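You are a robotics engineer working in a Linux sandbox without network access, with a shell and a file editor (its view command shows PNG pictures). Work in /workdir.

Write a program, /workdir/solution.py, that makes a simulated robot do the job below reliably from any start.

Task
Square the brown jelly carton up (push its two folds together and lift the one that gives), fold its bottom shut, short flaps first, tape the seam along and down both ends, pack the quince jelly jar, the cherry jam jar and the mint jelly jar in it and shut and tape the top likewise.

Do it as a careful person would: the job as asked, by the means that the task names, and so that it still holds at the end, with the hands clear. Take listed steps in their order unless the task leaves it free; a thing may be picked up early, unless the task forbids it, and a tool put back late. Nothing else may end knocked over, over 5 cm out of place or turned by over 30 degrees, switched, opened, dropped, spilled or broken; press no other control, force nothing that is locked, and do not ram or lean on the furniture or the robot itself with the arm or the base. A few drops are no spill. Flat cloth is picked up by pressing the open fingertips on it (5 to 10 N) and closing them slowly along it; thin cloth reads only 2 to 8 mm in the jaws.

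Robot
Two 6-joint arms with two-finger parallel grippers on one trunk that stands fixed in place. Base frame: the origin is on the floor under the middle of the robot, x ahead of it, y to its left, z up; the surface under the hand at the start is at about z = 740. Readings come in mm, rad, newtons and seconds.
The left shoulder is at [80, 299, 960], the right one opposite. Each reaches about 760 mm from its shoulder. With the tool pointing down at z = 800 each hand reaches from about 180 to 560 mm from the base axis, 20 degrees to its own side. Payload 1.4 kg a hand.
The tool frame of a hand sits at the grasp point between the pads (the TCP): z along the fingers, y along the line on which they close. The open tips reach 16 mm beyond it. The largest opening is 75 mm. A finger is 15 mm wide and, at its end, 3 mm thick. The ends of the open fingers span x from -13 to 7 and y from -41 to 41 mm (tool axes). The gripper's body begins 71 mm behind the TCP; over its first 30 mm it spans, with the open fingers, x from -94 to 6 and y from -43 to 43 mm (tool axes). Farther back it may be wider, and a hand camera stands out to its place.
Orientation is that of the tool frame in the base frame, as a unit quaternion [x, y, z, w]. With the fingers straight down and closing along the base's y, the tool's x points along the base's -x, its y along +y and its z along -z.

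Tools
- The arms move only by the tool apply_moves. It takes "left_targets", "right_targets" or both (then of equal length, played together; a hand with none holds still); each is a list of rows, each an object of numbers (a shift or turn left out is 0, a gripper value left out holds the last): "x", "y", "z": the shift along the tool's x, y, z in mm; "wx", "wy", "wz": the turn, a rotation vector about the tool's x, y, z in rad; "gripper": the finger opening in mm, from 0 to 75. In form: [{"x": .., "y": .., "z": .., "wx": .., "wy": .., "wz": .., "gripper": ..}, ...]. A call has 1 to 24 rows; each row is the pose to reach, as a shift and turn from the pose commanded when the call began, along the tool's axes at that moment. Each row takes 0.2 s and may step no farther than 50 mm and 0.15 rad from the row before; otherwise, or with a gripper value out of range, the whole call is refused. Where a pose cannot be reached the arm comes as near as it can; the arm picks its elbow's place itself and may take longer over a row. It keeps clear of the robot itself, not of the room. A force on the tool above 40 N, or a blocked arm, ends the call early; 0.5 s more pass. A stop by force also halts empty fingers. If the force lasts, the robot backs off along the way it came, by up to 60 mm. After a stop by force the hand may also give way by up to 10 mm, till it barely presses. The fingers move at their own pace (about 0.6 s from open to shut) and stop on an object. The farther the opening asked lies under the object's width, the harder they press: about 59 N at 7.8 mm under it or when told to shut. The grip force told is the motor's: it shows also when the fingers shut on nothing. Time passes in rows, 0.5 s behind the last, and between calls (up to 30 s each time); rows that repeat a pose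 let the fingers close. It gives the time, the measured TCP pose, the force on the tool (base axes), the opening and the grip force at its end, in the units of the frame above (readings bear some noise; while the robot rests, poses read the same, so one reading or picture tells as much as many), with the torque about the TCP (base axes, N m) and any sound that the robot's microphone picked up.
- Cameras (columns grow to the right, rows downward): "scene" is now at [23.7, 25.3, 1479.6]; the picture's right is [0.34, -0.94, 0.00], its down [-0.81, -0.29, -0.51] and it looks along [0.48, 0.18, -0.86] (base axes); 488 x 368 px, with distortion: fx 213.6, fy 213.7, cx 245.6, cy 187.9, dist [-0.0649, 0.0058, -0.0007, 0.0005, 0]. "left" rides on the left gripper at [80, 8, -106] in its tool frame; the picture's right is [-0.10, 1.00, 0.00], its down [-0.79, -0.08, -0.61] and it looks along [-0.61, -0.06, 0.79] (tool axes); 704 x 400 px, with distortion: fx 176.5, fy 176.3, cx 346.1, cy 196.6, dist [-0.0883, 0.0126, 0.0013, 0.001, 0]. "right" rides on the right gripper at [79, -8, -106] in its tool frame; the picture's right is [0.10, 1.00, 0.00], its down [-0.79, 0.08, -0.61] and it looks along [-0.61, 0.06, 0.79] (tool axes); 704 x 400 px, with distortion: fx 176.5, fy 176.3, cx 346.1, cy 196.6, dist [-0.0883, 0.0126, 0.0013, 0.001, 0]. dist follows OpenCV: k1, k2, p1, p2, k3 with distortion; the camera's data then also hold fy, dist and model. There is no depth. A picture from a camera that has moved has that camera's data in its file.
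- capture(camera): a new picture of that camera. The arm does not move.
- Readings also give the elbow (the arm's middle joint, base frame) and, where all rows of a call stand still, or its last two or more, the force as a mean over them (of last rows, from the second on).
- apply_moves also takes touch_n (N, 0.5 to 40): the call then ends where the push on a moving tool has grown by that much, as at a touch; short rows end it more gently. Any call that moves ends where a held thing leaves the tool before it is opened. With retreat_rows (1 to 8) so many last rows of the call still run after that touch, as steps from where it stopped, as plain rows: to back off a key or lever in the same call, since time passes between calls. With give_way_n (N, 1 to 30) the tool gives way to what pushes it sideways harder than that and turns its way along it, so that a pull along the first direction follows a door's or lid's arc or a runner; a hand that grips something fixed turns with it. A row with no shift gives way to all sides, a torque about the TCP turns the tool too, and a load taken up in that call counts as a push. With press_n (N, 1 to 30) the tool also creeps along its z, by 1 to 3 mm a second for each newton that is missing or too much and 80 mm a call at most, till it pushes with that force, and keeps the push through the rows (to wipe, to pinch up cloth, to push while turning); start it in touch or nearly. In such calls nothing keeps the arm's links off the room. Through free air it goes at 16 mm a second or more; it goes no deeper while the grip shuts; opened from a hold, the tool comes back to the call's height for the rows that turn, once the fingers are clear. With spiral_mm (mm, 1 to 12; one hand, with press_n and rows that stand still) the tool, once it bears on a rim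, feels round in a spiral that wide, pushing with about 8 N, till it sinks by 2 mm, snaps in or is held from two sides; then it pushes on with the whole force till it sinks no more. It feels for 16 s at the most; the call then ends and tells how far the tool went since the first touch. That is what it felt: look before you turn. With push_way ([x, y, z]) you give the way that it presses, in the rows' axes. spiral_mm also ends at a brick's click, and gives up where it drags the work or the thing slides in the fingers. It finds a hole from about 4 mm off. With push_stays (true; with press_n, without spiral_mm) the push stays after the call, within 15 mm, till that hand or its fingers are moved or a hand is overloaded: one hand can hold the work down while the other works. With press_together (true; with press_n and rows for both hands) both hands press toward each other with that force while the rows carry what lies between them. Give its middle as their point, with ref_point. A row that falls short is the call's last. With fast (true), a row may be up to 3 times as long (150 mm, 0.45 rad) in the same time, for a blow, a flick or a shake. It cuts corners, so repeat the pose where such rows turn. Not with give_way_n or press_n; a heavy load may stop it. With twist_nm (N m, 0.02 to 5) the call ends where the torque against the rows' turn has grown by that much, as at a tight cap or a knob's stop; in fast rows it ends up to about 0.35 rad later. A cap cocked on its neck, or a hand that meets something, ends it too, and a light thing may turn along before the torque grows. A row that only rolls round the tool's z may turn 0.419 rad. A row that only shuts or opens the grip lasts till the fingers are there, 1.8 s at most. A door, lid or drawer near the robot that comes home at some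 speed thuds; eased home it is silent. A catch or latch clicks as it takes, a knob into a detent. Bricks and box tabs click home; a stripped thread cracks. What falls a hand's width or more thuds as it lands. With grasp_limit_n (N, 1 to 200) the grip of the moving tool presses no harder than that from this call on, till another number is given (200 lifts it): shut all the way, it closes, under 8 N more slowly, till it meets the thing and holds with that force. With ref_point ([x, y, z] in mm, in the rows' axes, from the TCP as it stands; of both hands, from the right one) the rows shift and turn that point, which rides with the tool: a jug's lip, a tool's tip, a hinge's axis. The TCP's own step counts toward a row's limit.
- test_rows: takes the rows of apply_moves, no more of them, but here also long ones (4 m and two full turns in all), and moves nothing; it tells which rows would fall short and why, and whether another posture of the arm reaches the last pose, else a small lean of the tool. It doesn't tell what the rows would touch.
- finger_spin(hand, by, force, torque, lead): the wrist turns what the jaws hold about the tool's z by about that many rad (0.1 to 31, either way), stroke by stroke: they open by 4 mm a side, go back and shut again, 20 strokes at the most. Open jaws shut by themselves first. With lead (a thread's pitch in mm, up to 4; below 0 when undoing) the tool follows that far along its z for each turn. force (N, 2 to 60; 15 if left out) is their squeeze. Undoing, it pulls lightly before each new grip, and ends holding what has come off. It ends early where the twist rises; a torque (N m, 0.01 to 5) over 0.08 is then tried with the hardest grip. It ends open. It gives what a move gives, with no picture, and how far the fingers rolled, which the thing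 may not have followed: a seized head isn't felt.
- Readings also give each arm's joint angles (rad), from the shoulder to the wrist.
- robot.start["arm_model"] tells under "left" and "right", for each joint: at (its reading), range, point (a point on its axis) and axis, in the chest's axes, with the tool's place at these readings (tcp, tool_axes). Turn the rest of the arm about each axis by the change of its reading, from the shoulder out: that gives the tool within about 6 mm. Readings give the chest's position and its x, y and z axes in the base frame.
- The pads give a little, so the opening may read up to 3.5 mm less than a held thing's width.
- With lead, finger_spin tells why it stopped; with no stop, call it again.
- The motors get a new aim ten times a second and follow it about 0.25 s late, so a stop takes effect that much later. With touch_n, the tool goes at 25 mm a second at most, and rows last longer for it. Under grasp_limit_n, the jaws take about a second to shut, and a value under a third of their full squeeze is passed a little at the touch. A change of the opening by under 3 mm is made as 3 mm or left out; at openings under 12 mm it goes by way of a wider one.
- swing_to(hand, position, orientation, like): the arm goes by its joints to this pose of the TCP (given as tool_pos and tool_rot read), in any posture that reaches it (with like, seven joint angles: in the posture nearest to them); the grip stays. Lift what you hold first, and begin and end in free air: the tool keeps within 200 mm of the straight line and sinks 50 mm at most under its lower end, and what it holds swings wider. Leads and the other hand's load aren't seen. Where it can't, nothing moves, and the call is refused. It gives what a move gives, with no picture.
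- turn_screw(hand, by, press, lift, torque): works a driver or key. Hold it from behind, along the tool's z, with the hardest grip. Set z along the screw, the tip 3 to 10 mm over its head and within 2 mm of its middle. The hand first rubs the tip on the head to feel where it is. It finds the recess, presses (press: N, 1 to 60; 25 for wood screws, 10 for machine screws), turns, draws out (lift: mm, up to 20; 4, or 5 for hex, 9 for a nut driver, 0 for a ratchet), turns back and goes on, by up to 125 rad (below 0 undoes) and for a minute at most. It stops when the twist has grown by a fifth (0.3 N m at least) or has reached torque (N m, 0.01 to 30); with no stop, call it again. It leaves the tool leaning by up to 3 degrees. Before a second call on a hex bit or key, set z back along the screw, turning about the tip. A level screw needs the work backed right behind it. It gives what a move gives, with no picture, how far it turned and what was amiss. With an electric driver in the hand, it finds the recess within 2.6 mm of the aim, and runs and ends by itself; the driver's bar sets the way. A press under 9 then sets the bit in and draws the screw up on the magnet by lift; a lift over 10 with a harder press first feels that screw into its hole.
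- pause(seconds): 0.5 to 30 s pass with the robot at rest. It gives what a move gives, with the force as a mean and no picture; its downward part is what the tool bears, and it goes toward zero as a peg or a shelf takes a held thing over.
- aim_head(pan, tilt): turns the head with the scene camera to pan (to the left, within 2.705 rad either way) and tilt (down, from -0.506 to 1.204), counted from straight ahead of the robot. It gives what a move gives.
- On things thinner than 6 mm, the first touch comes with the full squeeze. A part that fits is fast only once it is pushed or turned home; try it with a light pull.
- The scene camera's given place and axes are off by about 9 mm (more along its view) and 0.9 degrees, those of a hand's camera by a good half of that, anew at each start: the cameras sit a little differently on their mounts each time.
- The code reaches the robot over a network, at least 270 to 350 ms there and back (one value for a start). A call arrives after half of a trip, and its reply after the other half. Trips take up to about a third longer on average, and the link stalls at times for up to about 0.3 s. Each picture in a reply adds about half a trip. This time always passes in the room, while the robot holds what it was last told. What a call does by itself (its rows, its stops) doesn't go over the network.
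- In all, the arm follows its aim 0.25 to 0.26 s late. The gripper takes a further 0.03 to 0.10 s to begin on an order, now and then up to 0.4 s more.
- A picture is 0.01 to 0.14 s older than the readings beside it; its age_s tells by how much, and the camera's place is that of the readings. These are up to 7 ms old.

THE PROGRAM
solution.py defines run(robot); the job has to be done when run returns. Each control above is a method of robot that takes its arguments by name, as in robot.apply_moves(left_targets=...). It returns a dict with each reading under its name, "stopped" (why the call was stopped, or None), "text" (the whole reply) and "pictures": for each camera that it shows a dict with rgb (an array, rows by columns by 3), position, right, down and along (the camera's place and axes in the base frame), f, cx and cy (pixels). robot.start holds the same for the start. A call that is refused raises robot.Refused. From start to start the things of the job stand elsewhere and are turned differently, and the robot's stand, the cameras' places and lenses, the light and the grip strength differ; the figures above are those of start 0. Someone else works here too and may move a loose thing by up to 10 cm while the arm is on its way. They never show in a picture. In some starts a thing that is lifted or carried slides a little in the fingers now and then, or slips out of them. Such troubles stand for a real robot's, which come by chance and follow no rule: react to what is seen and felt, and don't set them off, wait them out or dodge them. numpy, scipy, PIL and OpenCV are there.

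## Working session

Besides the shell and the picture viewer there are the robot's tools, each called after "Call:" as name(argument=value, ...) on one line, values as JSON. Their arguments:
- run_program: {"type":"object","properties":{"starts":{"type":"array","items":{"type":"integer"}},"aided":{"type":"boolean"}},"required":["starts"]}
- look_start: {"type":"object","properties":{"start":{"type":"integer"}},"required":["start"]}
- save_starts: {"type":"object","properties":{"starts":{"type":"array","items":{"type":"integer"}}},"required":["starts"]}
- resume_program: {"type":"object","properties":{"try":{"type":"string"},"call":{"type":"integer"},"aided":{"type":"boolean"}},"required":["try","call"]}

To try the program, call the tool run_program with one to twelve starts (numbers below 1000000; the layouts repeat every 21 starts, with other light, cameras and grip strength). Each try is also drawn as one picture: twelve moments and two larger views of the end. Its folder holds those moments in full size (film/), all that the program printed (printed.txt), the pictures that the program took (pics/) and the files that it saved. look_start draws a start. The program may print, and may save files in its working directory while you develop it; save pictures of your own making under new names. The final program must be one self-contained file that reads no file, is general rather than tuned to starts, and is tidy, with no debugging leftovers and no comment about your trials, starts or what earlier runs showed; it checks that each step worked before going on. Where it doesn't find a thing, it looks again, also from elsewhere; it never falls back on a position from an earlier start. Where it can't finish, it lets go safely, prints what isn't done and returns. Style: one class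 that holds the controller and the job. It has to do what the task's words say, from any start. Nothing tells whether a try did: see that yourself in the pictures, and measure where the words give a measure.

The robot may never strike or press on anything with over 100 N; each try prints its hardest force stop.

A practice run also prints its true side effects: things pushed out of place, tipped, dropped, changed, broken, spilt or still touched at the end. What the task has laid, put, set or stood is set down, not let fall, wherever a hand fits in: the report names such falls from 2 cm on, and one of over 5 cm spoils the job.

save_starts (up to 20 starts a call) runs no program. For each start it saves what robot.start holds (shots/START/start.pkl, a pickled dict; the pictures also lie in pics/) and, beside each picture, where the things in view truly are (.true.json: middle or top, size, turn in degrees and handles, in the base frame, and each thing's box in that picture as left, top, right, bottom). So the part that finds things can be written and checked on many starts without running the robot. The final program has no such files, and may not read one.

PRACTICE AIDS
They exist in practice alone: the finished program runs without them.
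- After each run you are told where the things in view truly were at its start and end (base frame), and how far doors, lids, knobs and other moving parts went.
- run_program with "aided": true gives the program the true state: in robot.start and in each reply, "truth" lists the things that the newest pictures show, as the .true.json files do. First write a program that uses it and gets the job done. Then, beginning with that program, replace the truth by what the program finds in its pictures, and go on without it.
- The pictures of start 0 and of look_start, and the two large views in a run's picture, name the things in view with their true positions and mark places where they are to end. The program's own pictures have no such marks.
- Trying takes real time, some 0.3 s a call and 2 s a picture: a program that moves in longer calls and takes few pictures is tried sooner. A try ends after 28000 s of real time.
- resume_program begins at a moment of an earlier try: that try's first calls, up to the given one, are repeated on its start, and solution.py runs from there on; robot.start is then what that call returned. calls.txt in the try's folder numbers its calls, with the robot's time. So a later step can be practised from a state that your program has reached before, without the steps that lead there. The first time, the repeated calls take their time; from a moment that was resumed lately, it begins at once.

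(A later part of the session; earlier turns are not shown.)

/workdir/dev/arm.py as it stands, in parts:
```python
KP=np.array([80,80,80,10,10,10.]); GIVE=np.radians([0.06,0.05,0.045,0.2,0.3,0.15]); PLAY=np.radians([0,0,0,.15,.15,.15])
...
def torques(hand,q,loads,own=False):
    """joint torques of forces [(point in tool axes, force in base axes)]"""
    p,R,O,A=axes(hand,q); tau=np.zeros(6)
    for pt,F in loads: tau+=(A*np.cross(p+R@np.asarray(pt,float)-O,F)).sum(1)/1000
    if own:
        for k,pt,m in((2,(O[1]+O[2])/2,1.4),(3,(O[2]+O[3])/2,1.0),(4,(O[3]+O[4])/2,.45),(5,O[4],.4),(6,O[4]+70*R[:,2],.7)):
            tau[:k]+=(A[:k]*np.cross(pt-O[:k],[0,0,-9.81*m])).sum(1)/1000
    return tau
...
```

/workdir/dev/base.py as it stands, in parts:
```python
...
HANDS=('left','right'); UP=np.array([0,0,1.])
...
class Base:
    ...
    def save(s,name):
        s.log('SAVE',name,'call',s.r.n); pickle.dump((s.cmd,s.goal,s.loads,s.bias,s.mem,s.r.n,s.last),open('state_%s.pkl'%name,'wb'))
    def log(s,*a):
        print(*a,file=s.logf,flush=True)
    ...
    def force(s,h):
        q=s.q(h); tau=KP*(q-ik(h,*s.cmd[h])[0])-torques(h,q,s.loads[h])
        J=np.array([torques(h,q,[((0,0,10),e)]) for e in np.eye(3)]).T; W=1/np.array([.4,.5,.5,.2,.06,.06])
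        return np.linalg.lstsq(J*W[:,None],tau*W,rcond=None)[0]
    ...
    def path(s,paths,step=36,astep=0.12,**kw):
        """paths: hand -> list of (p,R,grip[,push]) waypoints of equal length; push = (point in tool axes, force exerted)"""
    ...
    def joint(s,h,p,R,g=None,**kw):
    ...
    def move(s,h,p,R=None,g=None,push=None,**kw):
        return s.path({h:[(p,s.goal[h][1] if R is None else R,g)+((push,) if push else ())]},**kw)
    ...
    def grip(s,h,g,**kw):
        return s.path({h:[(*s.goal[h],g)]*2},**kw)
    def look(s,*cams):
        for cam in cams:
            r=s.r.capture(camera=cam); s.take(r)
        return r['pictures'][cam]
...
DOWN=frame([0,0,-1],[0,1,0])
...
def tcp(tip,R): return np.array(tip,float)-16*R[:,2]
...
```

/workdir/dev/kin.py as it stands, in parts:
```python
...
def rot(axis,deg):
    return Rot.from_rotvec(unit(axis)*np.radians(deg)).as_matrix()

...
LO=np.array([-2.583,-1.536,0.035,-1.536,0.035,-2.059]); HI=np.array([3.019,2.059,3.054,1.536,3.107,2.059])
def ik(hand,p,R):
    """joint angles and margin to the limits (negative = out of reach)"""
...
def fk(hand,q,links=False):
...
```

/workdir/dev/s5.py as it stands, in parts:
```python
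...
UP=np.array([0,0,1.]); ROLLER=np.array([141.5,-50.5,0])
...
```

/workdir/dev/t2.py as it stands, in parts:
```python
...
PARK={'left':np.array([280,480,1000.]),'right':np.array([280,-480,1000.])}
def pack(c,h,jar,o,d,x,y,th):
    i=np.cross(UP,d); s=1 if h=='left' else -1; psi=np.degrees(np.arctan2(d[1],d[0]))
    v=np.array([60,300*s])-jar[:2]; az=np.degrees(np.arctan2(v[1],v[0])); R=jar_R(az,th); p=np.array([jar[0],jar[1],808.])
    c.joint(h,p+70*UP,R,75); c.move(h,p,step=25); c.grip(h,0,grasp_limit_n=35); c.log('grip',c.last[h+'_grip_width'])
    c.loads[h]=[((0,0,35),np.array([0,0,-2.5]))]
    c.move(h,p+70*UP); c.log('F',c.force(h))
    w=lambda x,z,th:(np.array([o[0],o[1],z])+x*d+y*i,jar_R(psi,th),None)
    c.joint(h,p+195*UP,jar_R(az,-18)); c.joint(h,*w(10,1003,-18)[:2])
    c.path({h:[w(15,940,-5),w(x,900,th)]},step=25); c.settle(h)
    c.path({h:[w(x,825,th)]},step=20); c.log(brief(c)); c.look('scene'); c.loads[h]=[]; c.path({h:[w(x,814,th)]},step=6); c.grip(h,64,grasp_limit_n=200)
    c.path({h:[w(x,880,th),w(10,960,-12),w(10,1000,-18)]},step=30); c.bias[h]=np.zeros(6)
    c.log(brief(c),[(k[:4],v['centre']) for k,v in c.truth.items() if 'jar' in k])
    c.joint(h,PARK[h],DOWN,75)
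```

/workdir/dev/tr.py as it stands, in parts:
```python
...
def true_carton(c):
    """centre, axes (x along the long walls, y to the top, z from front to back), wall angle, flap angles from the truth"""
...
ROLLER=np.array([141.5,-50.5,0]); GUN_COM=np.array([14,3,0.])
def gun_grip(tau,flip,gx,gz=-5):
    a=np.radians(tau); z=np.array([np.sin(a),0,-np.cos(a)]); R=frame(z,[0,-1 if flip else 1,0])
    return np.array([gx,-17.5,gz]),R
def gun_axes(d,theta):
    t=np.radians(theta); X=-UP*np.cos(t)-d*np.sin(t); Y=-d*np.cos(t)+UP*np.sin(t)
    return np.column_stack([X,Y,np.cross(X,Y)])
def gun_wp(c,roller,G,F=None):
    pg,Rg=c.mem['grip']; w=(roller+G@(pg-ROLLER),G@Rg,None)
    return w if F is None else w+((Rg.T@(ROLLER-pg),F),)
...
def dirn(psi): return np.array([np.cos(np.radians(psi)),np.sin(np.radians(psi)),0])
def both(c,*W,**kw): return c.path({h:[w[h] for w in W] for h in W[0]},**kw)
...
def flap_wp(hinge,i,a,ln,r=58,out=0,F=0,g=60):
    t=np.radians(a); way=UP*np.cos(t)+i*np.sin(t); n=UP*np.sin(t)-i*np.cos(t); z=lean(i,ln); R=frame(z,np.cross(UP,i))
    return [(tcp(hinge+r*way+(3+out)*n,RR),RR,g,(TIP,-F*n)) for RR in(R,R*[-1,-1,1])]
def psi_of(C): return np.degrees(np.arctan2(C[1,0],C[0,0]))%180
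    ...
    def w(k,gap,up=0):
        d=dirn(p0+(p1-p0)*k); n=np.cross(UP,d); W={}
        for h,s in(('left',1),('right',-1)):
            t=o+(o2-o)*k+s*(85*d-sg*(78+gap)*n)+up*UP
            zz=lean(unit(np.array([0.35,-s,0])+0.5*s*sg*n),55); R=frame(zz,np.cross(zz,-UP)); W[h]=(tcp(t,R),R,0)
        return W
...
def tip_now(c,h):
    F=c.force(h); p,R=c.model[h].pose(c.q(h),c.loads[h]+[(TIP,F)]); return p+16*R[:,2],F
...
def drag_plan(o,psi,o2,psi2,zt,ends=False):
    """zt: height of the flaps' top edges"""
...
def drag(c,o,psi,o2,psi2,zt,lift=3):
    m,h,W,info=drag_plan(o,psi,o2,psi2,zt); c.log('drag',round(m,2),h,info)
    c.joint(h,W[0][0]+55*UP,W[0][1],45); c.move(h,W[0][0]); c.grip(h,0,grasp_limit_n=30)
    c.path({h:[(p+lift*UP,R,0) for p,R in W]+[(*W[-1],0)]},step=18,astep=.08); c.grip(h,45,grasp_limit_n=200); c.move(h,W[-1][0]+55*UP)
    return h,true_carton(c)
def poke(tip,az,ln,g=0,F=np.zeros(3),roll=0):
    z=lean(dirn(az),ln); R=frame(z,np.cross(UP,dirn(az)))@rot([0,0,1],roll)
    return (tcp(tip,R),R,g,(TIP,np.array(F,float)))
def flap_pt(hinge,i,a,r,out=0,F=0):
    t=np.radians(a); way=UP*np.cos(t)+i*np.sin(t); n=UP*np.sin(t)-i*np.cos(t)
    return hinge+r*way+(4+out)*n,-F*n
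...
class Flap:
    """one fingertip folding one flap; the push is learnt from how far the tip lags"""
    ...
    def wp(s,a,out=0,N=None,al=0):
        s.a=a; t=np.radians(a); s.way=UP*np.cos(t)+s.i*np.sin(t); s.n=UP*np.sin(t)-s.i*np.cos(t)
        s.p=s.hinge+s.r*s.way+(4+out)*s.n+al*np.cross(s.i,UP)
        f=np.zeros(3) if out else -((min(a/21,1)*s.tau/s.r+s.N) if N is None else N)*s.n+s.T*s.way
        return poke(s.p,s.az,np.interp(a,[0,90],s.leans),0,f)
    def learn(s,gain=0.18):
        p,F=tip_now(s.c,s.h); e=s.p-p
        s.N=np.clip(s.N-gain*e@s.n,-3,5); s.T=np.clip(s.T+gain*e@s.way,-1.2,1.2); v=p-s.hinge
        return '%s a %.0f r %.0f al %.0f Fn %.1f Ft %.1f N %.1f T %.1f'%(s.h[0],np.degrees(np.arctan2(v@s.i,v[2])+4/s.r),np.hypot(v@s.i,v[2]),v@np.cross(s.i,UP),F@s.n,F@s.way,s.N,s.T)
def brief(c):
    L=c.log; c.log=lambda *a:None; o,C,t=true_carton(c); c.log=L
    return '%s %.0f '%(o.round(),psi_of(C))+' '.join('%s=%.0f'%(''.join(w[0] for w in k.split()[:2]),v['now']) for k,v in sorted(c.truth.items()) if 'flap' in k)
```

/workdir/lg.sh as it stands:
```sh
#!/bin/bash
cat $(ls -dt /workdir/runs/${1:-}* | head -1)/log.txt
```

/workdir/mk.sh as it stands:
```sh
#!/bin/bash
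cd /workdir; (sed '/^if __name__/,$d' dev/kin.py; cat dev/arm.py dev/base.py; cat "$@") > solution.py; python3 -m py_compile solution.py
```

Call:
resume_program(try="054_start6", call=220, aided=true)

```text
start 6: the program ran to its end; ended at 505 s after 45 calls; force stops 0; side effects: mint jelly jar was let fall 2 cm into its place; picture: runs/055_start6/film.png
truly, at the start (base frame, mm): quince jelly jar middle [517.0, 249.0, 776.0], turned 7.0 degrees; brown jelly carton inside top [435.0, 36.0, 818.0], turned -104.0 degrees; cherry jam jar middle [635.0, -6.0, 776.0], turned -33.0 degrees; mint jelly jar middle [336.0, -267.0, 776.0], turned -78.0 degrees; brown jelly carton back bottom flap middle [356.0, -99.0, 751.0], turned to 0.0 degrees (shut 90.0, open 0.0); brown jelly carton left bottom flap middle [404.0, 80.0, 748.0], turned to 0.0 degrees (shut 90.0, open 0.0); brown jelly carton back wall middle [442.0, -121.0, 751.0], turned to 178.0 degrees (shut 90.0, open 0.0); brown jelly carton front bottom flap middle [392.0, 46.0, 742.0], turned to 0.0 degrees (shut 90.0, open 0.0); brown jelly carton left wall middle [487.0, 59.0, 748.0], turned to 2.0 degrees (shut 90.0, open 0.0); brown jelly carton back top flap middle [528.0, -142.0, 751.0], turned to 0.0 degrees (shut 90.0, open 0.0); brown jelly carton left top flap middle [569.0, 38.0, 748.0], turned to 0.0 degrees (shut 90.0, open 0.0); blue tape gun middle [539.0, -406.0, 769.0], turned 10.0 degrees
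truly, at the end (base frame, mm): brown jelly carton middle [347.0, -80.0, 792.0], turned 179.0 degrees; quince jelly jar middle [273.0, 21.0, 783.0], turned -41.0 degrees; brown jelly carton inside top [348.0, -4.0, 748.0], turned 179.0 degrees; cherry jam jar middle [350.0, 38.0, 780.0], turned -37.0 degrees; mint jelly jar middle [270.0, -597.0, 776.0], turned -81.0 degrees; blue tape gun middle [397.0, -444.0, 769.0], turned 80.0 degrees; brown jelly carton front top flap middle [347.0, -81.0, 881.0], turned to -1.1 degrees (shut 90.0, open 0.0); brown jelly carton back top flap middle [344.0, 74.0, 881.0], turned to -1.5 degrees (shut 90.0, open 0.0)
truly, parts that move: brown jelly carton back bottom flap turns from 90 (shut) to 0 (open) degrees: 0 at the start, 0 to 90.3 on the way, 90.1 at the end; brown jelly carton left bottom flap turns from 90 (shut) to 0 (open) degrees: 0 at the start, 0 to 91.4 on the way, 89.8 at the end; brown jelly carton back wall turns from 90 (shut) to 0 (open) degrees: 178 at the start, 92.5 to 178 on the way, 92.5 at the end; brown jelly carton front bottom flap turns from 90 (shut) to 0 (open) degrees: 0 at the start, 0 to 90.2 on the way, 90.1 at the end; brown jelly carton left wall turns from 90 (shut) to 0 (open) degrees: 2 at the start, 2 to 87.5 on the way, 87.5 at the end; brown jelly carton back top flap turns from 90 (shut) to 0 (open) degrees: 0 at the start, -2 to 0.4 on the way, -1.5 at the end; brown jelly carton left top flap turns from 90 (shut) to 0 (open) degrees: 0 at the start, 0 to 0 on the way, -0 at the end; brown jelly carton front top flap turns from 90 (shut) to 0 (open) degrees: 0.7 at the start, -1.1 to 0.7 on the way, -1.1 at the end
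```

```bash
cd /workdir; ./lg.sh | sed 's/array//g' | cut -c1-170 ; ./v.py L 3 2.5 '*scene:160,110,340,280'
```

```text
  CARTON [345.  -2. 792.] X [-1.    0.02 -0.  ] Y [-0.  0.  1.] open 87.5 bt=0 ft=1
#221 l [397 558 878] err [-1  0  1] [-1  0 -1] F [-8 -5 -1] [0 0 1] g 74.9
#222 l [397 558 808] err [0 0 1] [ 0  0 -1] F [-3 -2  2] [0 0 1] g 74.9
#223 l [397 558 808] err [-1  0 -2] [0 0 0] F [2 1 1] [0 0 0] g 49.3
grip 49.3
#224 l [397 558 878] err [ 1 -1 -4] [-1  0  0] F [ 6  6 -2] [ 0  0 -1] g 49.3
F [ 0.05680588 -0.00434789 -0.84637001]
#225 l [ 397  558 1003] err [1 2 0] [0 0 0] F [-4 -2 -5] [0 0 0] g 49.3
#226 l [ 335   21 1003] err [ 2 -3 -2] [0 0 0] F [ 0  1 -3] [0 0 0] g 49.3
#227 l [347  21 900] err [-1  1  1] [0 0 0] F [-1  1 -2] [0 0 1] g 49.3
#228 l [347  21 900] err [0 1 1] [0 0 0] F [-3  2 -3] [0 0 1] g 49.3
#229 l [347  21 825] err [0 0 3] [0 0 0] F [ 2 -2 -1] [0 0 2] g 49.3
[345.  -1. 792.] 179 bb=90 bt=0 fb=90 ft=1 lb=90 lt=-0 rb=90 rt=1
#231 l [347  21 814] err [ 1 -1 -3] [0 0 0] F [ 0  0 -1] [ 0  0 -1] g 49.3
#232 l [347  21 814] err [ 1 -2 -3] [0 0 0] F [ 1  0 -1] [ 0  0 -1] g 63.3
#233 l [ 335   21 1000] err [ 1  0 -5] [0 0 0] F [ 4 -2  0] [ 0  0 -1] g 63.3
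[345.   2. 792.] 179 bb=90 bt=-1 fb=90 ft=1 lb=90 lt=-0 rb=90 rt=1 [('quin', [300.0, 559.0, 776.0]), ('cher', [348.0, 24.0, 780.0]), ('mint', [273.0, -598.0, 776.0])]
#234 l [ 280  480 1000] err [ 1  1 -4] [0 0 0] F [2 1 1] [-1  0 -2] g 74.5
  CARTON [345.   1. 792.] X [-1.    0.02 -0.  ] Y [-0.  0.  1.] open 87.5 bt=-1 ft=1
#236 r [ 273 -598  878] err [-2  2  1] [1 0 0] F [-3  4 -1] [0 0 0] g 74.9
#237 r [ 273 -598  808] err [-1 -2  2] [0 0 0] F [ 2 -3  0] [0 0 1] g 74.9
#238 r [ 273 -598  808] err [-1  0  1] [1 0 0] F [-1  1  0] [0 0 0] g 49.7
grip 49.7
#239 r [ 273 -598  878] err [0 1 5] [0 0 0] F [-3  3  0] [0 0 2] g 10.1
   !! stopped in row 2 (right hand): the held thing left the tool; the commanded pose is now the measured one ['stopped in row 2 (right hand): the held thing left the too
F [-0.00854268  0.02038379  2.49453995]
#240 r [ 273 -598 1003] err [ 3 -7  7] [-1 -1  0] F [ 0  1 -2] [ 0 -1  2] g 0.0
#241 r [ 335  -22 1003] err [ 4  3 10] [ 1 -1  0] F [2 2 1] [0 0 3] g 0.0
#242 r [310 -21 900] err [1 1 8] [0 0 0] F [-1 -1  1] [0 0 3] g 0.0
#243 r [310 -21 900] err [0 0 2] [0 0 0] F [ 0 -1  1] [0 0 3] g 0.0
#244 r [310 -21 825] err [0 0 2] [0 0 0] F [-1 -1  1] [0 0 3] g 0.0
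[345.   2. 792.] 179 bb=90 bt=-1 fb=90 ft=1 lb=90 lt=-0 rb=90 rt=1
#246 r [310 -21 814] err [ 0 -1 -4] [0 0 0] F [0 0 2] [0 0 0] g 0.0
#247 r [310 -21 814] err [-1 -3 -4] [-1  0  0] F [0 1 0] [0 0 0] g 63.7
#248 r [ 335  -22 1000] err [ 2 -2 -8] [-1  1  0] F [-1 -2 -2] [ 0  0 -1] g 63.7
[345.  -6. 792.] 179 bb=90 bt=-1 fb=90 ft=-1 lb=90 lt=-0 rb=90 rt=1 [('quin', [300.0, 559.0, 776.0]), ('cher', [350.0, 36.0, 780.0]), ('mint', [270.0, -597.0, 776.0])]
#249 r [ 279 -480 1000] err [ 1 -1  2] [-1  0  0] F [ 2 -2  1] [0 0 1] g 74.5
  CARTON [345.  -7. 792.] X [-1.    0.02 -0.  ] Y [-0.  0.  1.] open 87.5 bt=-1 ft=-1
#251 l [300 559 878] err [ 0 -1  0] [0 0 0] F [5 4 1] [0 0 0] g 74.5
#252 l [300 559 808] err [ 1 -2  2] [0 0 0] F [-2 -2  1] [0 0 1] g 74.5
#253 l [300 559 808] err [ 0 -1  2] [0 0 0] F [ 0 -1  2] [0 0 1] g 49.7
grip 49.7
#254 l [300 559 878] err [-1 -3 -2] [0 0 0] F [-5 -4 -3] [-1 -1 -1] g 49.7
F [-0.57016419 -0.51380382 -1.19355257]
#255 l [ 300  559 1003] err [1 1 1] [0 0 0] F [ 0  0 -2] [0 0 0] g 49.7
#256 l [ 335   16 1003] err [-1 -2  4] [-1  0  0] F [-2  4 -5] [0 0 2] g 49.7
#257 l [273  18 900] err [ 0 -1  4] [0 0 0] F [ 6 -3 -2] [1 0 2] g 49.7
#258 l [273  18 900] err [-1  0  1] [0 0 0] F [-1  1  0] [0 0 2] g 49.7
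#259 l [273  18 825] err [-1  1  2] [0 0 0] F [ 0  0 -2] [0 0 2] g 49.7
[345.  -6. 792.] 179 bb=90 bt=-1 fb=90 ft=-1 lb=90 lt=-0 rb=90 rt=1
#261 l [273  18 814] err [1 0 3] [0 0 0] F [0 0 4] [1 0 2] g 49.7
#262 l [273  18 814] err [ 1 -2  3] [-1  0  0] F [ 0 -1  2] [1 0 2] g 63.3
#263 l [ 335   16 1000] err [ 0 -1 -5] [0 1 0] F [ 5 -5  2] [ 0  0 -1] g 63.7
[345.  -4. 792.] 179 bb=90 bt=-2 fb=90 ft=-1 lb=90 lt=-0 rb=90 rt=1 [('quin', [273.0, 21.0, 783.0]), ('mint', [270.0, -597.0, 776.0])]
#264 l [ 280  480 1000] err [ 2  2 -1] [0 0 0] F [6 2 2] [0 0 0] g 74.5
  CARTON [346.  -4. 792.] X [-1.    0.02 -0.  ] Y [-0.  0.  1.] open 87.5 bt=-2 ft=-1
SAVE packed call 265
/workdir/runs/055_start6 7 (1275, 1350, 3)
```

View /workdir/tmp/m.png

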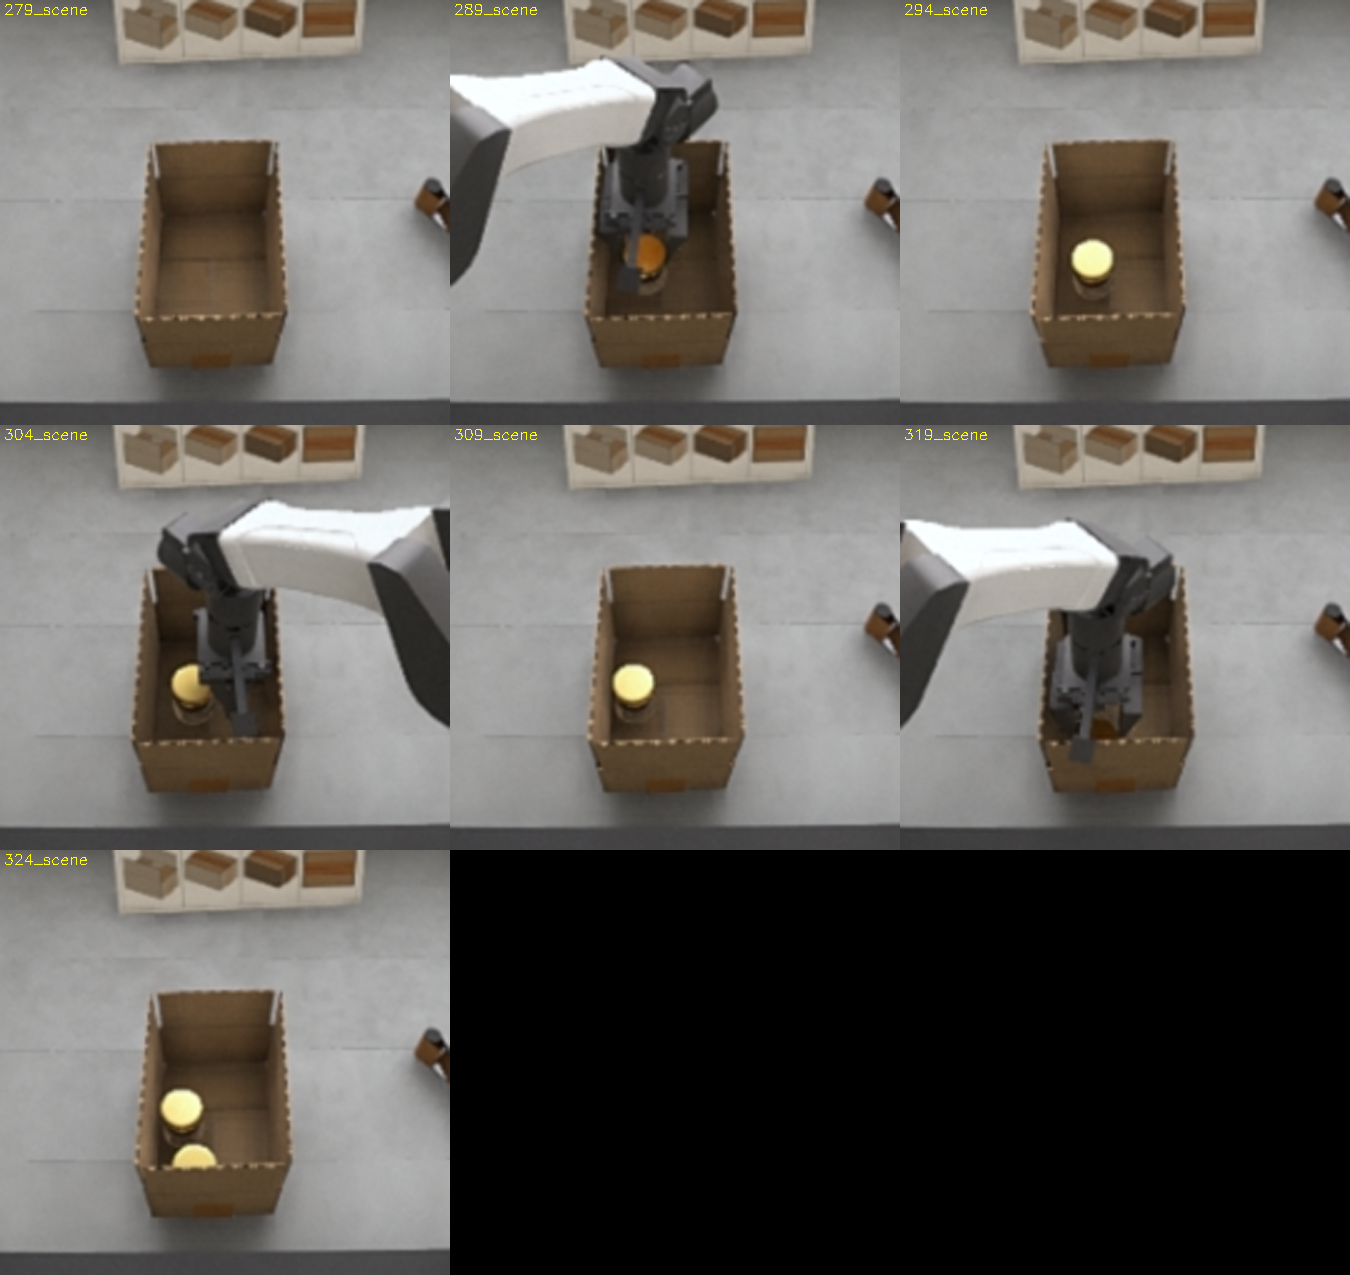

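```bash
cd /workdir; cat > dev/e29.py <<'EOF'
def run(robot):
    c=Base(robot,6,('049','aligned')); c.quiet=True
    L=c.log
    def O():
        c.log=lambda *a:None; o,C,t=true_carton(c); c.log=L; return o
    c.path({h:[(c.goal[h][0]+[0,s*30,110],c.goal[h][1],0)] for h,s in(('left',1),('right',-1))})
    h='left'; X=np.array([1.,0,0])
    for ln,g,yy in((20,0,45),(50,0,45),(50,0,0),(35,50,0)):
        o=O(); w=lambda x,z,F:poke(o+[x,yy,53+z],-65,ln,g,-F*UP)
        c.path({h:[w(0,25,0)]}); c.path({h:[w(0,3,0),w(0,0,2),w(0,0,10)]},step=10); L('TEST',ln,g,yy,o.round(),tip_now(c,h))
        for x in(25,45,0,-40):
            c.path({h:[w(x,0,10)]},step=12); p,F=tip_now(c,h); L('  ',x,(p-o).round(),F.round(1),(O()-o).round())
        x=p[0]-o[0]; c.path({h:[w(x,0,0),w(x,25,0)]})
    o=O(); w=lambda x,z,F:poke(o+[x,45,53+z],-65,40,0,-F*UP)
    c.path({h:[w(0,25,0)]}); c.path({h:[w(0,3,0),w(0,0,2),w(0,0,15)]},step=10)
    r=lambda gap,F:poke(o+[0,-80-gap,-30],90,60,0,np.array([0,F,0.]))
    c.joint('right',*r(30,0)[:3]); c.path({'right':[r(0,0)]},step=10)
    for F in(2,4,6,8,10):
        c.path({'right':[r(0,F)]}); L(F,tip_now(c,'right')[1].round(1),tip_now(c,h)[1].round(1),(tip_now(c,h)[0]-o).round(),(O()-o).round())
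EOF
./mk.sh dev/tr.py dev/t2.py dev/e29.py
```

```text
(no output)
```

Call:
resume_program(try="049_start6", call=204, aided=true)

```text
start 6: the program ran to its end; ended at 437 s after 38 calls; force stops 0; side effects: jelly carton is still touched; jelly carton back bottom is still touched; picture: runs/056_start6/film.png
truly, at the start (base frame, mm): quince jelly jar middle [517.0, 249.0, 776.0], turned 7.0 degrees; brown jelly carton inside top [435.0, 36.0, 818.0], turned -104.0 degrees; cherry jam jar middle [635.0, -6.0, 776.0], turned -33.0 degrees; mint jelly jar middle [336.0, -267.0, 776.0], turned -78.0 degrees; brown jelly carton back bottom flap middle [356.0, -99.0, 751.0], turned to 0.0 degrees (shut 90.0, open 0.0); brown jelly carton left bottom flap middle [404.0, 80.0, 748.0], turned to 0.0 degrees (shut 90.0, open 0.0); brown jelly carton back wall middle [442.0, -121.0, 751.0], turned to 178.0 degrees (shut 90.0, open 0.0); brown jelly carton front bottom flap middle [392.0, 46.0, 742.0], turned to 0.0 degrees (shut 90.0, open 0.0); brown jelly carton left wall middle [487.0, 59.0, 748.0], turned to 2.0 degrees (shut 90.0, open 0.0); brown jelly carton back top flap middle [528.0, -142.0, 751.0], turned to 0.0 degrees (shut 90.0, open 0.0); brown jelly carton left top flap middle [569.0, 38.0, 748.0], turned to 0.0 degrees (shut 90.0, open 0.0); blue tape gun middle [539.0, -406.0, 769.0], turned 10.0 degrees
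truly, at the end (base frame, mm): brown jelly carton middle [403.0, -73.0, 866.0], turned 1.0 degrees; quince jelly jar middle [300.0, 559.0, 776.0], turned 7.0 degrees; brown jelly carton inside top [402.0, 3.0, 911.0], turned 1.0 degrees; cherry jam jar middle [397.0, 558.0, 776.0], turned 8.0 degrees; mint jelly jar middle [273.0, -598.0, 776.0], turned -79.0 degrees; brown jelly carton back bottom flap middle [409.0, 42.0, 917.0], turned to 90.4 degrees (shut 90.0, open 0.0); brown jelly carton back wall middle [408.0, 80.0, 866.0], turned to 92.6 degrees (shut 90.0, open 0.0); brown jelly carton front top flap middle [403.0, -76.0, 778.0], turned to -3.2 degrees (shut 90.0, open 0.0); brown jelly carton front bottom flap middle [403.0, -35.0, 917.0], turned to 90.1 degrees (shut 90.0, open 0.0); brown jelly carton left bottom flap middle [332.0, 1.0, 912.0], turned to 91.4 degrees (shut 90.0, open 0.0); brown jelly carton left wall middle [294.0, 2.0, 866.0], turned to 87.4 degrees (shut 90.0, open 0.0); brown jelly carton right wall middle [518.0, 5.0, 866.0], turned to 87.4 degrees (shut 90.0, open 0.0); brown jelly carton back top flap middle [408.0, 77.0, 778.0], turned to 5.0 degrees (shut 90.0, open 0.0); brown jelly carton right top flap middle [517.0, 4.0, 781.0], turned to -0.0 degrees (shut 90.0, open 0.0); brown jelly carton left top flap middle [294.0, 2.0, 781.0], turned to -0.0 degrees (shut 90.0, open 0.0); blue tape gun middle [397.0, -444.0, 769.0], turned 80.0 degrees
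truly, parts that move: brown jelly carton back bottom flap turns from 90 (shut) to 0 (open) degrees: 0 at the start, 0 to 90.4 on the way, 90.4 at the end; brown jelly carton left bottom flap turns from 90 (shut) to 0 (open) degrees: 0 at the start, 0 to 91.4 on the way, 91.4 at the end; brown jelly carton back wall turns from 90 (shut) to 0 (open) degrees: 178 at the start, 92.5 to 178 on the way, 92.6 at the end; brown jelly carton front bottom flap turns from 90 (shut) to 0 (open) degrees: 0 at the start, 0 to 90.2 on the way, 90.1 at the end; brown jelly carton left wall turns from 90 (shut) to 0 (open) degrees: 2 at the start, 2 to 87.5 on the way, 87.4 at the end; brown jelly carton back top flap turns from 90 (shut) to 0 (open) degrees: 0 at the start, -0.1 to 5 on the way, 5 at the end; brown jelly carton left top flap turns from 90 (shut) to 0 (open) degrees: 0 at the start, 0 to 0 on the way, -0 at the end; brown jelly carton front top flap turns from 90 (shut) to 0 (open) degrees: 0.7 at the start, -3.2 to 1.9 on the way, -3.2 at the end
```

```bash
cd /workdir; ./lg.sh | sed 's/array//g' | cut -c1-170
```

```text
TEST 20 0 45 [432.  -1. 866.] (([430.15676517,  45.11069825, 920.35810194]), ([-0.32657045,  0.0221567 , 10.87400583]))
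   25 [-0. 48. 54.] [-3.2  0.5 12.6] [0. 0. 0.]
   45 [-0. 48. 54.] [-5.3  0.4 13.3] [ 0. -0. -0.]
   0 [-2. 45. 55.] [-0.5 -0.4 11. ] [0. 0. 0.]
   -40 [-14.  44.  55.] [ 3.4 -0.2  8.4] [-12.  -2.  -0.]
TEST 50 0 45 [420.  -2. 866.] (([420.46172182,  42.72562197, 924.23551281]), ([-1.11689639,  1.05187939, 12.18224274]))
   25 [27. 43. 57.] [-0.6  0.3 11.2] [0. 0. 0.]
   45 [47. 43. 57.] [-0.7  0.2 11.1] [0. 0. 0.]
   0 [ 4. 42. 58.] [-0.4 -0.4 11.1] [0. 0. 0.]
   -40 [-36.  43.  57.] [-0.6 -0.1 11.3] [0. 0. 0.]
TEST 50 0 0 [420.  -2. 866.] (([421.16714712,  -1.27822116, 924.0034288 ]), ([-1.15106486,  1.19543959, 12.19158715]))
   25 [27. -3. 57.] [-0.3  0.  10.6] [0. 0. 0.]
   45 [48. -3. 57.] [-0.1 -0.2 10.5] [0. 0. 0.]
   0 [ 2. -4. 57.] [-0.5 -0.9 10.8] [0. 1. 0.]
   -40 [-38.  -4.  56.] [ 0.  -1.  10.3] [0. 1. 0.]
TEST 35 50 0 [420.  -1. 866.] (([418.92810803,  -2.59151064, 923.08900238]), ([-0.54915164,  0.12462371, 11.4651894 ]))
   25 [-1. -1. 57.] [-3.9  1.7 14.3] [ 0. -1.  0.]
   45 [20. -3. 57.] [-3.8  0.9 13.8] [22. -3. -0.]
   0 [17. -4. 57.] [ 1.8 -1.5  9.1] [22. -3. -0.]
   -40 [-19.  -1.  57.] [ 2.3 -0.9  8.8] [-14.  -1.  -0.]
2 [-0.4 -2.6  0.7] [-1.2  1.1 17.2] [-2. 45. 57.] [-0. -0.  0.]
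4 [-0.1 -4.3  0.8] [-1.2  1.1 17.2] [-2. 45. 56.] [-0.  0.  0.]
6 [-0.1 -5.8  0.6] [-1.3  1.2 17.5] [-2. 46. 57.] [-0.  1.  0.]
8 [ 0.3 -6.9  0.3] [-1.6  1.7 18.1] [-3. 48. 57.] [-0.  4.  0.]
10 [ 0.2 -8.1  0.3] [-1.7  2.3 18.6] [-2. 51. 57.] [-0.  7. -0.]
```

```bash
cd /workdir; cat > tmp/a.py <<'EOF'
import sys; sys.path.insert(0,'/workdir'); from solution import *
np.set_printoptions(precision=2,suppress=True)
def mg(h,w):
    q,m=ik(h,*w[:2]); 
    q2=q-torques(h,q,[(w[3][0],-np.array(w[3][1]))])/KP
    M=np.minimum(np.minimum(q-LO,HI-q),np.minimum(q2-LO,HI-q2)); 
    return min(m,M.min()),M.argmin()+1
class C: mem={'grip':gun_grip(20,True,-50)}
def stroke_m(o,psi,show=False):
    d=dirn(psi); top=o+52*UP; out=[]
    for al,up,th,Fd,Fz in((-150,-60,-8,0,0),(-125,-60,-8,5,0),(-128,18,-6,0,0),(-102,13,0,0,-5),(-48,13,5,0,-5),(10,13,22,0,-5),(106,13,52,0,-5),(133,15,54,0,0),(125,-14,54,-5,0),(125,-62,54,-5,0),(125,-62,36,-5,0),(170,-40,36,0,0),(170,60,30,0,0)):
        w=gun_wp(C,top+al*d+up*UP,gun_axes(d,th),Fd*d+Fz*UP); out.append(mg('right',w))
        if show:
            p,R,L=fk('right',ik('right',*w[:2])[0],True); G=gun_axes(d,th); r=top+al*d+up*UP
            print(al,up,th,'%.2f J%d'%out[-1],'tcp',p.round(),'W',L[3].round(),'P',L[2].round(),'cam',(p+R@[85,0,-112]).round(),'handle end',(r+G@([-153.5,-17.5,0]-ROLLER)).round())
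    return min(out)
stroke_m(np.array([434,3,792.]),154,True)
for z in(866,792):
  for psi in(145,150,155,160):
    print(z,psi,*['%d,%d: %.2f J%d |'%(x,y,*stroke_m(np.array([x,y,z]),psi)) for x in(415,435,455) for y in(-15,10,35)])
EOF
python3 tmp/a.py
```

```text
-150 -60 -8 0.62 J5 tcp [624. -84. 969.] W [ 575. -217. 1066.] P [ 514. -227. 1108.] cam [ 560. -202.  928.] handle end [ 635.  -95. 1072.]
-125 -60 -8 0.54 J5 tcp [602. -73. 969.] W [ 552. -206. 1066.] P [ 491. -218. 1107.] cam [ 538. -191.  928.] handle end [ 613.  -84. 1072.]
-128 18 -6 0.66 J5 tcp [ 599.  -72. 1049.] W [ 546. -203. 1147.] P [ 485. -215. 1186.] cam [ 536. -191. 1008.] handle end [ 606.  -81. 1152.]
-102 13 0 0.76 J5 tcp [ 558.  -52. 1048.] W [ 496. -178. 1147.] P [ 433. -196. 1182.] cam [ 499. -172. 1007.] handle end [ 555.  -56. 1152.]
-48 13 5 0.90 J5 tcp [ 494.  -21. 1051.] W [ 424. -144. 1149.] P [ 363. -170. 1180.] cam [ 438. -143. 1009.] handle end [ 484.  -21. 1154.]
10 13 22 0.92 J3 tcp [ 390.   30. 1047.] W [ 295.  -81. 1138.] P [ 244. -128. 1162.] cam [ 345.  -98. 1008.] handle end [ 353.   42. 1143.]
106 13 52 0.70 J3 tcp [ 224.  111. 1001.] W [  92.   18. 1061.] P [  85.  -53. 1081.] cam [194. -24. 975.] handle end [ 148.  142. 1065.]
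133 15 54 0.76 J3 tcp [195. 125. 998.] W [  61.   33. 1056.] P [  61.  -38. 1076.] cam [166. -10. 974.] handle end [ 117.  157. 1059.]
125 -14 54 0.69 J3 tcp [202. 122. 969.] W [  69.   30. 1027.] P [  67.  -42. 1046.] cam [173. -14. 945.] handle end [ 125.  154. 1030.]
125 -62 54 0.59 J4 tcp [202. 122. 921.] W [ 69.  30. 979.] P [ 67. -42. 998.] cam [173. -14. 897.] handle end [125. 154. 982.]
125 -62 36 0.62 J3 tcp [247. 100. 956.] W [ 133.   -2. 1036.] P [ 116.  -70. 1058.] cam [210. -32. 923.] handle end [ 190.  122. 1040.]
170 -40 36 0.73 J3 tcp [206. 120. 978.] W [  92.   18. 1058.] P [  85.  -51. 1082.] cam [169. -12. 945.] handle end [ 149.  142. 1062.]
170 60 30 1.03 J3 tcp [ 223.  111. 1086.] W [ 117.    6. 1172.] P [ 104.  -63. 1196.] cam [ 183.  -18. 1050.] handle end [ 174.  130. 1176.]
866 145 415,-15: 0.57 J5 | 415,10: 0.57 J5 | 415,35: 0.57 J5 | 435,-15: 0.62 J5 | 435,10: 0.62 J5 | 435,35: 0.62 J5 | 455,-15: 0.61 J5 | 455,10: 0.59 J5 | 455,35: 0.55 J3 |
866 150 415,-15: 0.56 J5 | 415,10: 0.60 J5 | 415,35: 0.64 J5 | 435,-15: 0.56 J5 | 435,10: 0.55 J5 | 435,35: 0.51 J3 | 455,-15: 0.27 J3 | 455,10: 0.23 J3 | 455,35: 0.09 J3 |
866 155 415,-15: 0.50 J5 | 415,10: 0.51 J5 | 415,35: 0.46 J3 | 435,-15: 0.17 J3 | 435,10: 0.08 J3 | 435,35: -0.02 J3 | 455,-15: -0.15 J3 | 455,10: -0.16 J3 | 455,35: -0.19 J3 |
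866 160 415,-15: -0.01 J3 | 415,10: -0.03 J3 | 415,35: -0.05 J3 | 435,-15: -0.18 J3 | 435,10: -0.19 J3 | 435,35: -0.22 J3 | 455,-15: -0.34 J3 | 455,10: -0.36 J3 | 455,35: -0.38 J3 |
792 145 415,-15: 0.57 J5 | 415,10: 0.57 J5 | 415,35: 0.57 J5 | 435,-15: 0.62 J5 | 435,10: 0.62 J5 | 435,35: 0.62 J5 | 455,-15: 0.61 J5 | 455,10: 0.66 J5 | 455,35: 0.66 J5 |
792 150 415,-15: 0.56 J5 | 415,10: 0.60 J5 | 415,35: 0.64 J5 | 435,-15: 0.56 J5 | 435,10: 0.60 J5 | 435,35: 0.64 J5 | 455,-15: 0.55 J5 | 455,10: 0.59 J5 | 455,35: 0.63 J5 |
792 155 415,-15: 0.50 J5 | 415,10: 0.54 J5 | 415,35: 0.58 J5 | 435,-15: 0.50 J5 | 435,10: 0.54 J5 | 435,35: 0.57 J5 | 455,-15: 0.49 J5 | 455,10: 0.53 J5 | 455,35: 0.54 J5 |
792 160 415,-15: 0.40 J3 | 415,10: 0.48 J5 | 415,35: 0.52 J5 | 435,-15: 0.40 J3 | 435,10: 0.48 J5 | 435,35: 0.50 J5 | 455,-15: 0.22 J3 | 455,10: 0.15 J3 | 455,35: -0.02 J3 |
```

```bash
cd /workdir; python3 - <<'EOF'
s=open('dev/t2.py').read()
s=s.replace("c.move(h,p+70*UP); c.log('F',c.force(h))","""if not c.move(h,p+70*UP):
        c.loads[h]=[]; c.move(h,p+70*UP,R,75); c.look('scene',h); return False""").replace("c.grip(h,64,grasp_limit_n=200)","c.grip(h,61,grasp_limit_n=200)").replace("    c.joint(h,PARK[h],DOWN,75)\n","    c.joint(h,PARK[h],DOWN,75); return True\n").replace("c.log(brief(c)); c.look('scene'); c.loads","c.loads")
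s+='''
def jars(c): return [(k[:4],v['centre'],v.get('tilt')) for k,v in c.truth.items() if 'jar' in k]
def top_shorts(c,o,X):
    def w(h,a,out=0,F=3,ln=None,r=55):
        s=1 if h=='left' else -1
        return flap_wp(o+46.75*UP-s*111.5*X,s*X,a,ln or np.interp(a,[0,90,150],[60,45,20]),r,out,F,20)[0]
    def go(*W): both(c,*W); c.log(brief(c),[(p.round(),f.round(1)) for p,f in(tip_now(c,h) for h in HANDS)])
    for h in HANDS: c.joint(h,*w(h,0,45,0)[:3])
    go(*[{h:w(h,0,out,0) for h in HANDS} for out in(15,0)])
    go(*[{h:w(h,a,0,F) for h in HANDS} for a,F in((10,2),(20,4),(35,5),(50,5),(70,5),(90,5))])
    go({'left':w('left',98,0,6,35),'right':w('right',100,0,5)},{'left':w('left',98,0,12,35),'right':w('right',105,0,5)})
    go(*[{'left':w('left',98,0,12,35),'right':w('right',a,0,5)} for a in(120,135,148)]); c.last=c.r.pause(seconds=6); c.look('scene')
    go(*[{'left':w('left',98,0,F,35),'right':w('right',a,0,F/3)} for a,F in((135,12),(120,9),(100,6))],*[{h:w(h,a,0,0) for h in HANDS} for a in(80,60,40)])
    c.path({h:[(c.goal[h][0]+[0,s*110,50],c.goal[h][1],0)] for h,s in(('left',1),('right',-1))})
    return true_carton(c)
def top_longs(c,o,d,hz=50.5):
    i=np.cross(UP,d)
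    def near(a,F=0,out=0,r=32):
        p,f=flap_pt(o+46.75*UP+111.5*d-35*i,-d,a,r,out,F); return poke(p,np.degrees(np.arctan2(-d[1],-d[0])),np.interp(a,[50,90],[50,37]),0,f)
    L=Flap(c,'left',o+hz*UP-76.5*i+35*d,i,-65); R=Flap(c,'right',o+hz*UP+76.5*i+35*d,-i,65)
    def rep(*a): c.log(*a,brief(c),[(p.round(),f.round(1)) for p,f in(tip_now(c,h) for h in HANDS)])
    c.joint('right',*R.wp(0,50)[:3]); c.joint('left',*near(55,0,70)[:3])
    c.path({'left':[near(55,0,10),near(62,2),near(75,6),near(90,10),near(92,15)]},step=12); rep(); c.look('scene')
    c.path({'right':[R.wp(0,8)]}); c.path({'right':[R.wp(0)]}); R.learn()
    for a in(8,16,26,38,50,62,74,85): c.path({'right':[R.wp(a)]}); rep(R.learn())
    R.T=0; c.path({'right':[R.wp(90,N=9)]}); r=tip_now(c,'right')[0]
    c.path({'right':[poke(r,65,44,0,-11*UP),poke(r,65,37,0,-15*UP)]}); rep(); c.save('first')
    c.path({'left':[near(90,0),near(90,0,25),near(60,0,60)]}); c.joint('left',*L.wp(0,50)[:3]); rep(); c.look('scene')
    c.path({'left':[L.wp(0,8)]}); c.path({'left':[L.wp(0)]}); L.learn()
    for a in(8,16,26,38,50,62,74,85):
        if a==62: c.path({'right':[poke(r,65,44,0,-11*UP),poke(r,65,52,0,-9*UP)]})
        c.path({'left':[L.wp(a)]}); rep(L.learn())
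    L.T=0; c.path({'left':[L.wp(90,N=9)]}); rep()
    p=tip_now(c,'left')[0]
    def spread(g,roll,F,both_=0,ln=50):
        R=poke(p,-65,ln)[1]; R=rot(dirn(-65),roll)@R; m=p-g/2*R[:,1]
        return (tcp(m,R),R,g,((0,g/2*(1-both_),15),-F*UP))
    c.path({'left':[spread(g,-6,9) for g in(0,12,24,36,48,56,56)]+[spread(56,0,9),spread(56,0,12,.7)]}); c.log(brief(c),tip_now(c,'left'),p)
    r=tip_now(c,'right')[0]
    c.path({'right':[poke(r,65,52),poke(r+20*i+25*UP,65,52),poke(r+130*i+100*UP,65,52)]}); c.log(brief(c)); c.mem['hold']=spread(56,0,18,1,28)
    c.path({'left':[spread(56,0,13,1,40),c.mem['hold']]}); c.log(brief(c),tip_now(c,'left'),c.last['left_ft_force'])
'''
open('dev/t2.py','w').write(s)
EOF
cat > dev/e30.py <<'EOF'
def run(robot):
    c=Base(robot,6,('054','flipped')); c.quiet=True
    o,C,t=true_carton(c); d=dirn(179); seen=dict(c.truth)
    for h,jar,x,y,th in(('left','cherry jam jar',77,-20,10),('right','mint jelly jar',35,20,4),('left','quince jelly jar',-6,-20,0)):
        while not pack(c,h,np.array(seen[jar]['centre']),o,d,x,y,th): seen.update(c.truth)
        c.look('scene'); o,C,t=true_carton(c); d=dirn(psi_of(C)); d*=-np.sign(d[0])
    c.save('packed')
    m,h,W,info=drag_plan(o,psi_of(C),[400,0],90,918); c.log(m,h,info)
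    assert info[4]<0
    h,(o,C,t)=drag(c,o,psi_of(C),[400,0],90,918); c.log(jars(c)); c.joint(h,PARK[h],DOWN,20); c.save('across')
    X=dirn(psi_of(C)+180); o,C,t=top_shorts(c,o,X); c.look('scene'); c.log(jars(c)); c.save('shorts')
EOF
./mk.sh dev/tr.py dev/t2.py dev/e30.py
```

```text
(no output)
```

Call:
resume_program(try="054_start6", call=220, aided=true)

```text
start 6: the program ran to its end; ended at 551 s after 60 calls; force stops 0; side effects: none; picture: runs/057_start6/film.png
truly, at the start (base frame, mm): quince jelly jar middle [517.0, 249.0, 776.0], turned 7.0 degrees; brown jelly carton inside top [435.0, 36.0, 818.0], turned -104.0 degrees; cherry jam jar middle [635.0, -6.0, 776.0], turned -33.0 degrees; mint jelly jar middle [336.0, -267.0, 776.0], turned -78.0 degrees; brown jelly carton back bottom flap middle [356.0, -99.0, 751.0], turned to 0.0 degrees (shut 90.0, open 0.0); brown jelly carton left bottom flap middle [404.0, 80.0, 748.0], turned to 0.0 degrees (shut 90.0, open 0.0); brown jelly carton back wall middle [442.0, -121.0, 751.0], turned to 178.0 degrees (shut 90.0, open 0.0); brown jelly carton front bottom flap middle [392.0, 46.0, 742.0], turned to 0.0 degrees (shut 90.0, open 0.0); brown jelly carton left wall middle [487.0, 59.0, 748.0], turned to 2.0 degrees (shut 90.0, open 0.0); brown jelly carton back top flap middle [528.0, -142.0, 751.0], turned to 0.0 degrees (shut 90.0, open 0.0); brown jelly carton left top flap middle [569.0, 38.0, 748.0], turned to 0.0 degrees (shut 90.0, open 0.0); blue tape gun middle [539.0, -406.0, 769.0], turned 10.0 degrees
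truly, at the end (base frame, mm): brown jelly carton middle [327.0, -3.0, 792.0], turned 93.0 degrees; quince jelly jar middle [430.0, -60.0, 774.0], turned -177.0 degrees; cherry jam jar middle [419.0, 88.0, 783.0], turned -78.0 degrees; mint jelly jar middle [381.0, 28.0, 782.0], turned -112.0 degrees; brown jelly carton right top flap middle [401.0, 83.0, 857.0], turned to 61.3 degrees (shut 90.0, open 0.0); brown jelly carton left top flap middle [406.0, -71.0, 851.0], turned to 71.2 degrees (shut 90.0, open 0.0); brown jelly carton right wall middle [398.0, 116.0, 792.0], turned to 87.4 degrees (shut 90.0, open 0.0); brown jelly carton left wall middle [410.0, -107.0, 792.0], turned to 87.4 degrees (shut 90.0, open 0.0); brown jelly carton front top flap middle [327.0, -3.0, 881.0], turned to -0.3 degrees (shut 90.0, open 0.0); brown jelly carton back top flap middle [481.0, 11.0, 881.0], turned to -1.4 degrees (shut 90.0, open 0.0); brown jelly carton right bottom flap middle [402.0, 78.0, 745.0], turned to 89.7 degrees (shut 90.0, open 0.0); brown jelly carton back wall middle [480.0, 11.0, 792.0], turned to 92.6 degrees (shut 90.0, open 0.0); brown jelly carton back bottom flap middle [442.0, 9.0, 742.0], turned to 90.0 degrees (shut 90.0, open 0.0); blue tape gun middle [397.0, -444.0, 769.0], turned 80.0 degrees
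truly, parts that move: brown jelly carton back bottom flap turns from 90 (shut) to 0 (open) degrees: 0 at the start, 0 to 90.2 on the way, 90 at the end; brown jelly carton left bottom flap turns from 90 (shut) to 0 (open) degrees: 0 at the start, 0 to 89.9 on the way, 89.7 at the end; brown jelly carton back wall turns from 90 (shut) to 0 (open) degrees: 178 at the start, 92.5 to 178 on the way, 92.6 at the end; brown jelly carton front bottom flap turns from 90 (shut) to 0 (open) degrees: 0 at the start, 0 to 90.1 on the way, 90 at the end; brown jelly carton left wall turns from 90 (shut) to 0 (open) degrees: 2 at the start, 2 to 87.5 on the way, 87.4 at the end; brown jelly carton back top flap turns from 90 (shut) to 0 (open) degrees: 0 at the start, -1.4 to 0.4 on the way, -1.4 at the end; brown jelly carton left top flap turns from 90 (shut) to 0 (open) degrees: 0 at the start, -3.9 to 119.5 on the way, 71.2 at the end; brown jelly carton front top flap turns from 90 (shut) to 0 (open) degrees: 0.7 at the start, -1.5 to 0.7 on the way, -0.3 at the end
```

```bash
cd /workdir; ./lg.sh | sed 's/array//g' | cut -c1-220 ; ./v.py L 4 1.8 '*scene:150,110,350,280'
```

```text
  CARTON [345.  -2. 792.] X [-1.    0.02 -0.  ] Y [-0.  0.  1.] open 87.5 bt=0 ft=1
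UNREACHABLE left [397. 558. 878.] [-0.62522099  1.1510847   0.49480657  1.68641671  1.62412197 -0.06725125]
grip 49.3
[339.   1. 792.] 179 bb=90 bt=-1 fb=90 ft=1 lb=90 lt=-0 rb=90 rt=1 [('quin', [300.0, 559.0, 776.0]), ('cher', [256.0, 21.0, 783.0]), ('mint', [273.0, -598.0, 776.0])]
  CARTON [340.  -0. 792.] X [-1.    0.01 -0.  ] Y [-0.  0.  1.] open 87.5 bt=-1 ft=1
grip 49.7
[339.  -0. 792.] 179 bb=90 bt=-1 fb=90 ft=-2 lb=90 lt=-0 rb=90 rt=1 [('quin', [300.0, 559.0, 776.0]), ('cher', [256.0, 20.0, 783.0]), ('mint', [314.0, -21.0, 782.0])]
  CARTON [340.  -1. 792.] X [-1.    0.01 -0.  ] Y [-0.  0.  1.] open 87.5 bt=-1 ft=-2
grip 49.7
[339.  -0. 792.] 179 bb=90 bt=-1 fb=90 ft=-1 lb=90 lt=-1 rb=90 rt=1 [('quin', [405.0, 22.0, 774.0]), ('cher', [256.0, 20.0, 783.0]), ('mint', [313.0, -21.0, 782.0])]
  CARTON [340.  -1. 792.] X [-1.    0.01 -0.  ] Y [-0.  0.  1.] open 87.5 bt=-1 ft=-1
SAVE packed call 261
0.4053201962661114 left (0, 0, 30, -1, np.float64(-89.3596074677773))
drag 0.41 left (0, 0, 30, -1, np.float64(-89.3596074677773))
  CARTON [404.   4. 792.] X [-0.05  1.   -0.  ] Y [0. 0. 1.] open 87.4 bb=90 bt=-1 fb=90 ft=-0 lb=90 lt=-1 rb=90 rt=1
[('quin', [430.0, -60.0, 774.0], 89), ('cher', [419.0, 88.0, 783.0], 0), ('mint', [381.0, 29.0, 782.0], 8)]
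SAVE across call 269
[404.   4. 792.] 93 bb=90 bt=-1 fb=90 ft=-0 lb=90 lt=2 rb=90 rt=1 [(([397., 120., 891.]), ([-0. , -0.2, -0.6])), (([ 411., -110.,  894.]), ([-0.3, -0.1,  0.1]))]
[404.   4. 792.] 93 bb=90 bt=-1 fb=90 ft=-0 lb=90 lt=96 rb=90 rt=97 [(([398.,  64., 839.]), ([-0.1,  0.4,  4.7])), (([404., -56., 840.]), ([-0.2, -0.6,  5.3]))]
[404.   4. 792.] 93 bb=90 bt=-1 fb=90 ft=-0 lb=90 lt=113 rb=90 rt=103 [(([396.,  61., 832.]), ([-0. , -2.6, 11.4])), (([402., -56., 825.]), ([-0.1,  1.3,  4.2]))]
[404.   4. 792.] 93 bb=90 bt=-1 fb=90 ft=-0 lb=90 lt=120 rb=90 rt=103 [(([397.,  61., 832.]), ([-0.1, -2.5, 11.5])), (([419., -56., 818.]), ([-1.5,  4.9, 10.3]))]
[404.   4. 792.] 93 bb=90 bt=-1 ft=-0 lt=71 rt=61 [(([401.,  82., 882.]), ([ 0.5, -0.9, -1. ])), (([408., -71., 882.]), ([ 0.2,  1.4, -1.6]))]
  CARTON [404.   4. 792.] X [-0.05  1.   -0.  ] Y [-0.  0.  1.] open 87.4 bb=90 bt=-1 ft=-0 lt=71 rt=61
[('quin', [430.0, -60.0, 774.0], 90), ('cher', [419.0, 88.0, 783.0], 0), ('mint', [381.0, 28.0, 782.0], 8)]
SAVE shorts call 280
/workdir/runs/057_start6 6 (612, 1440, 3)
```

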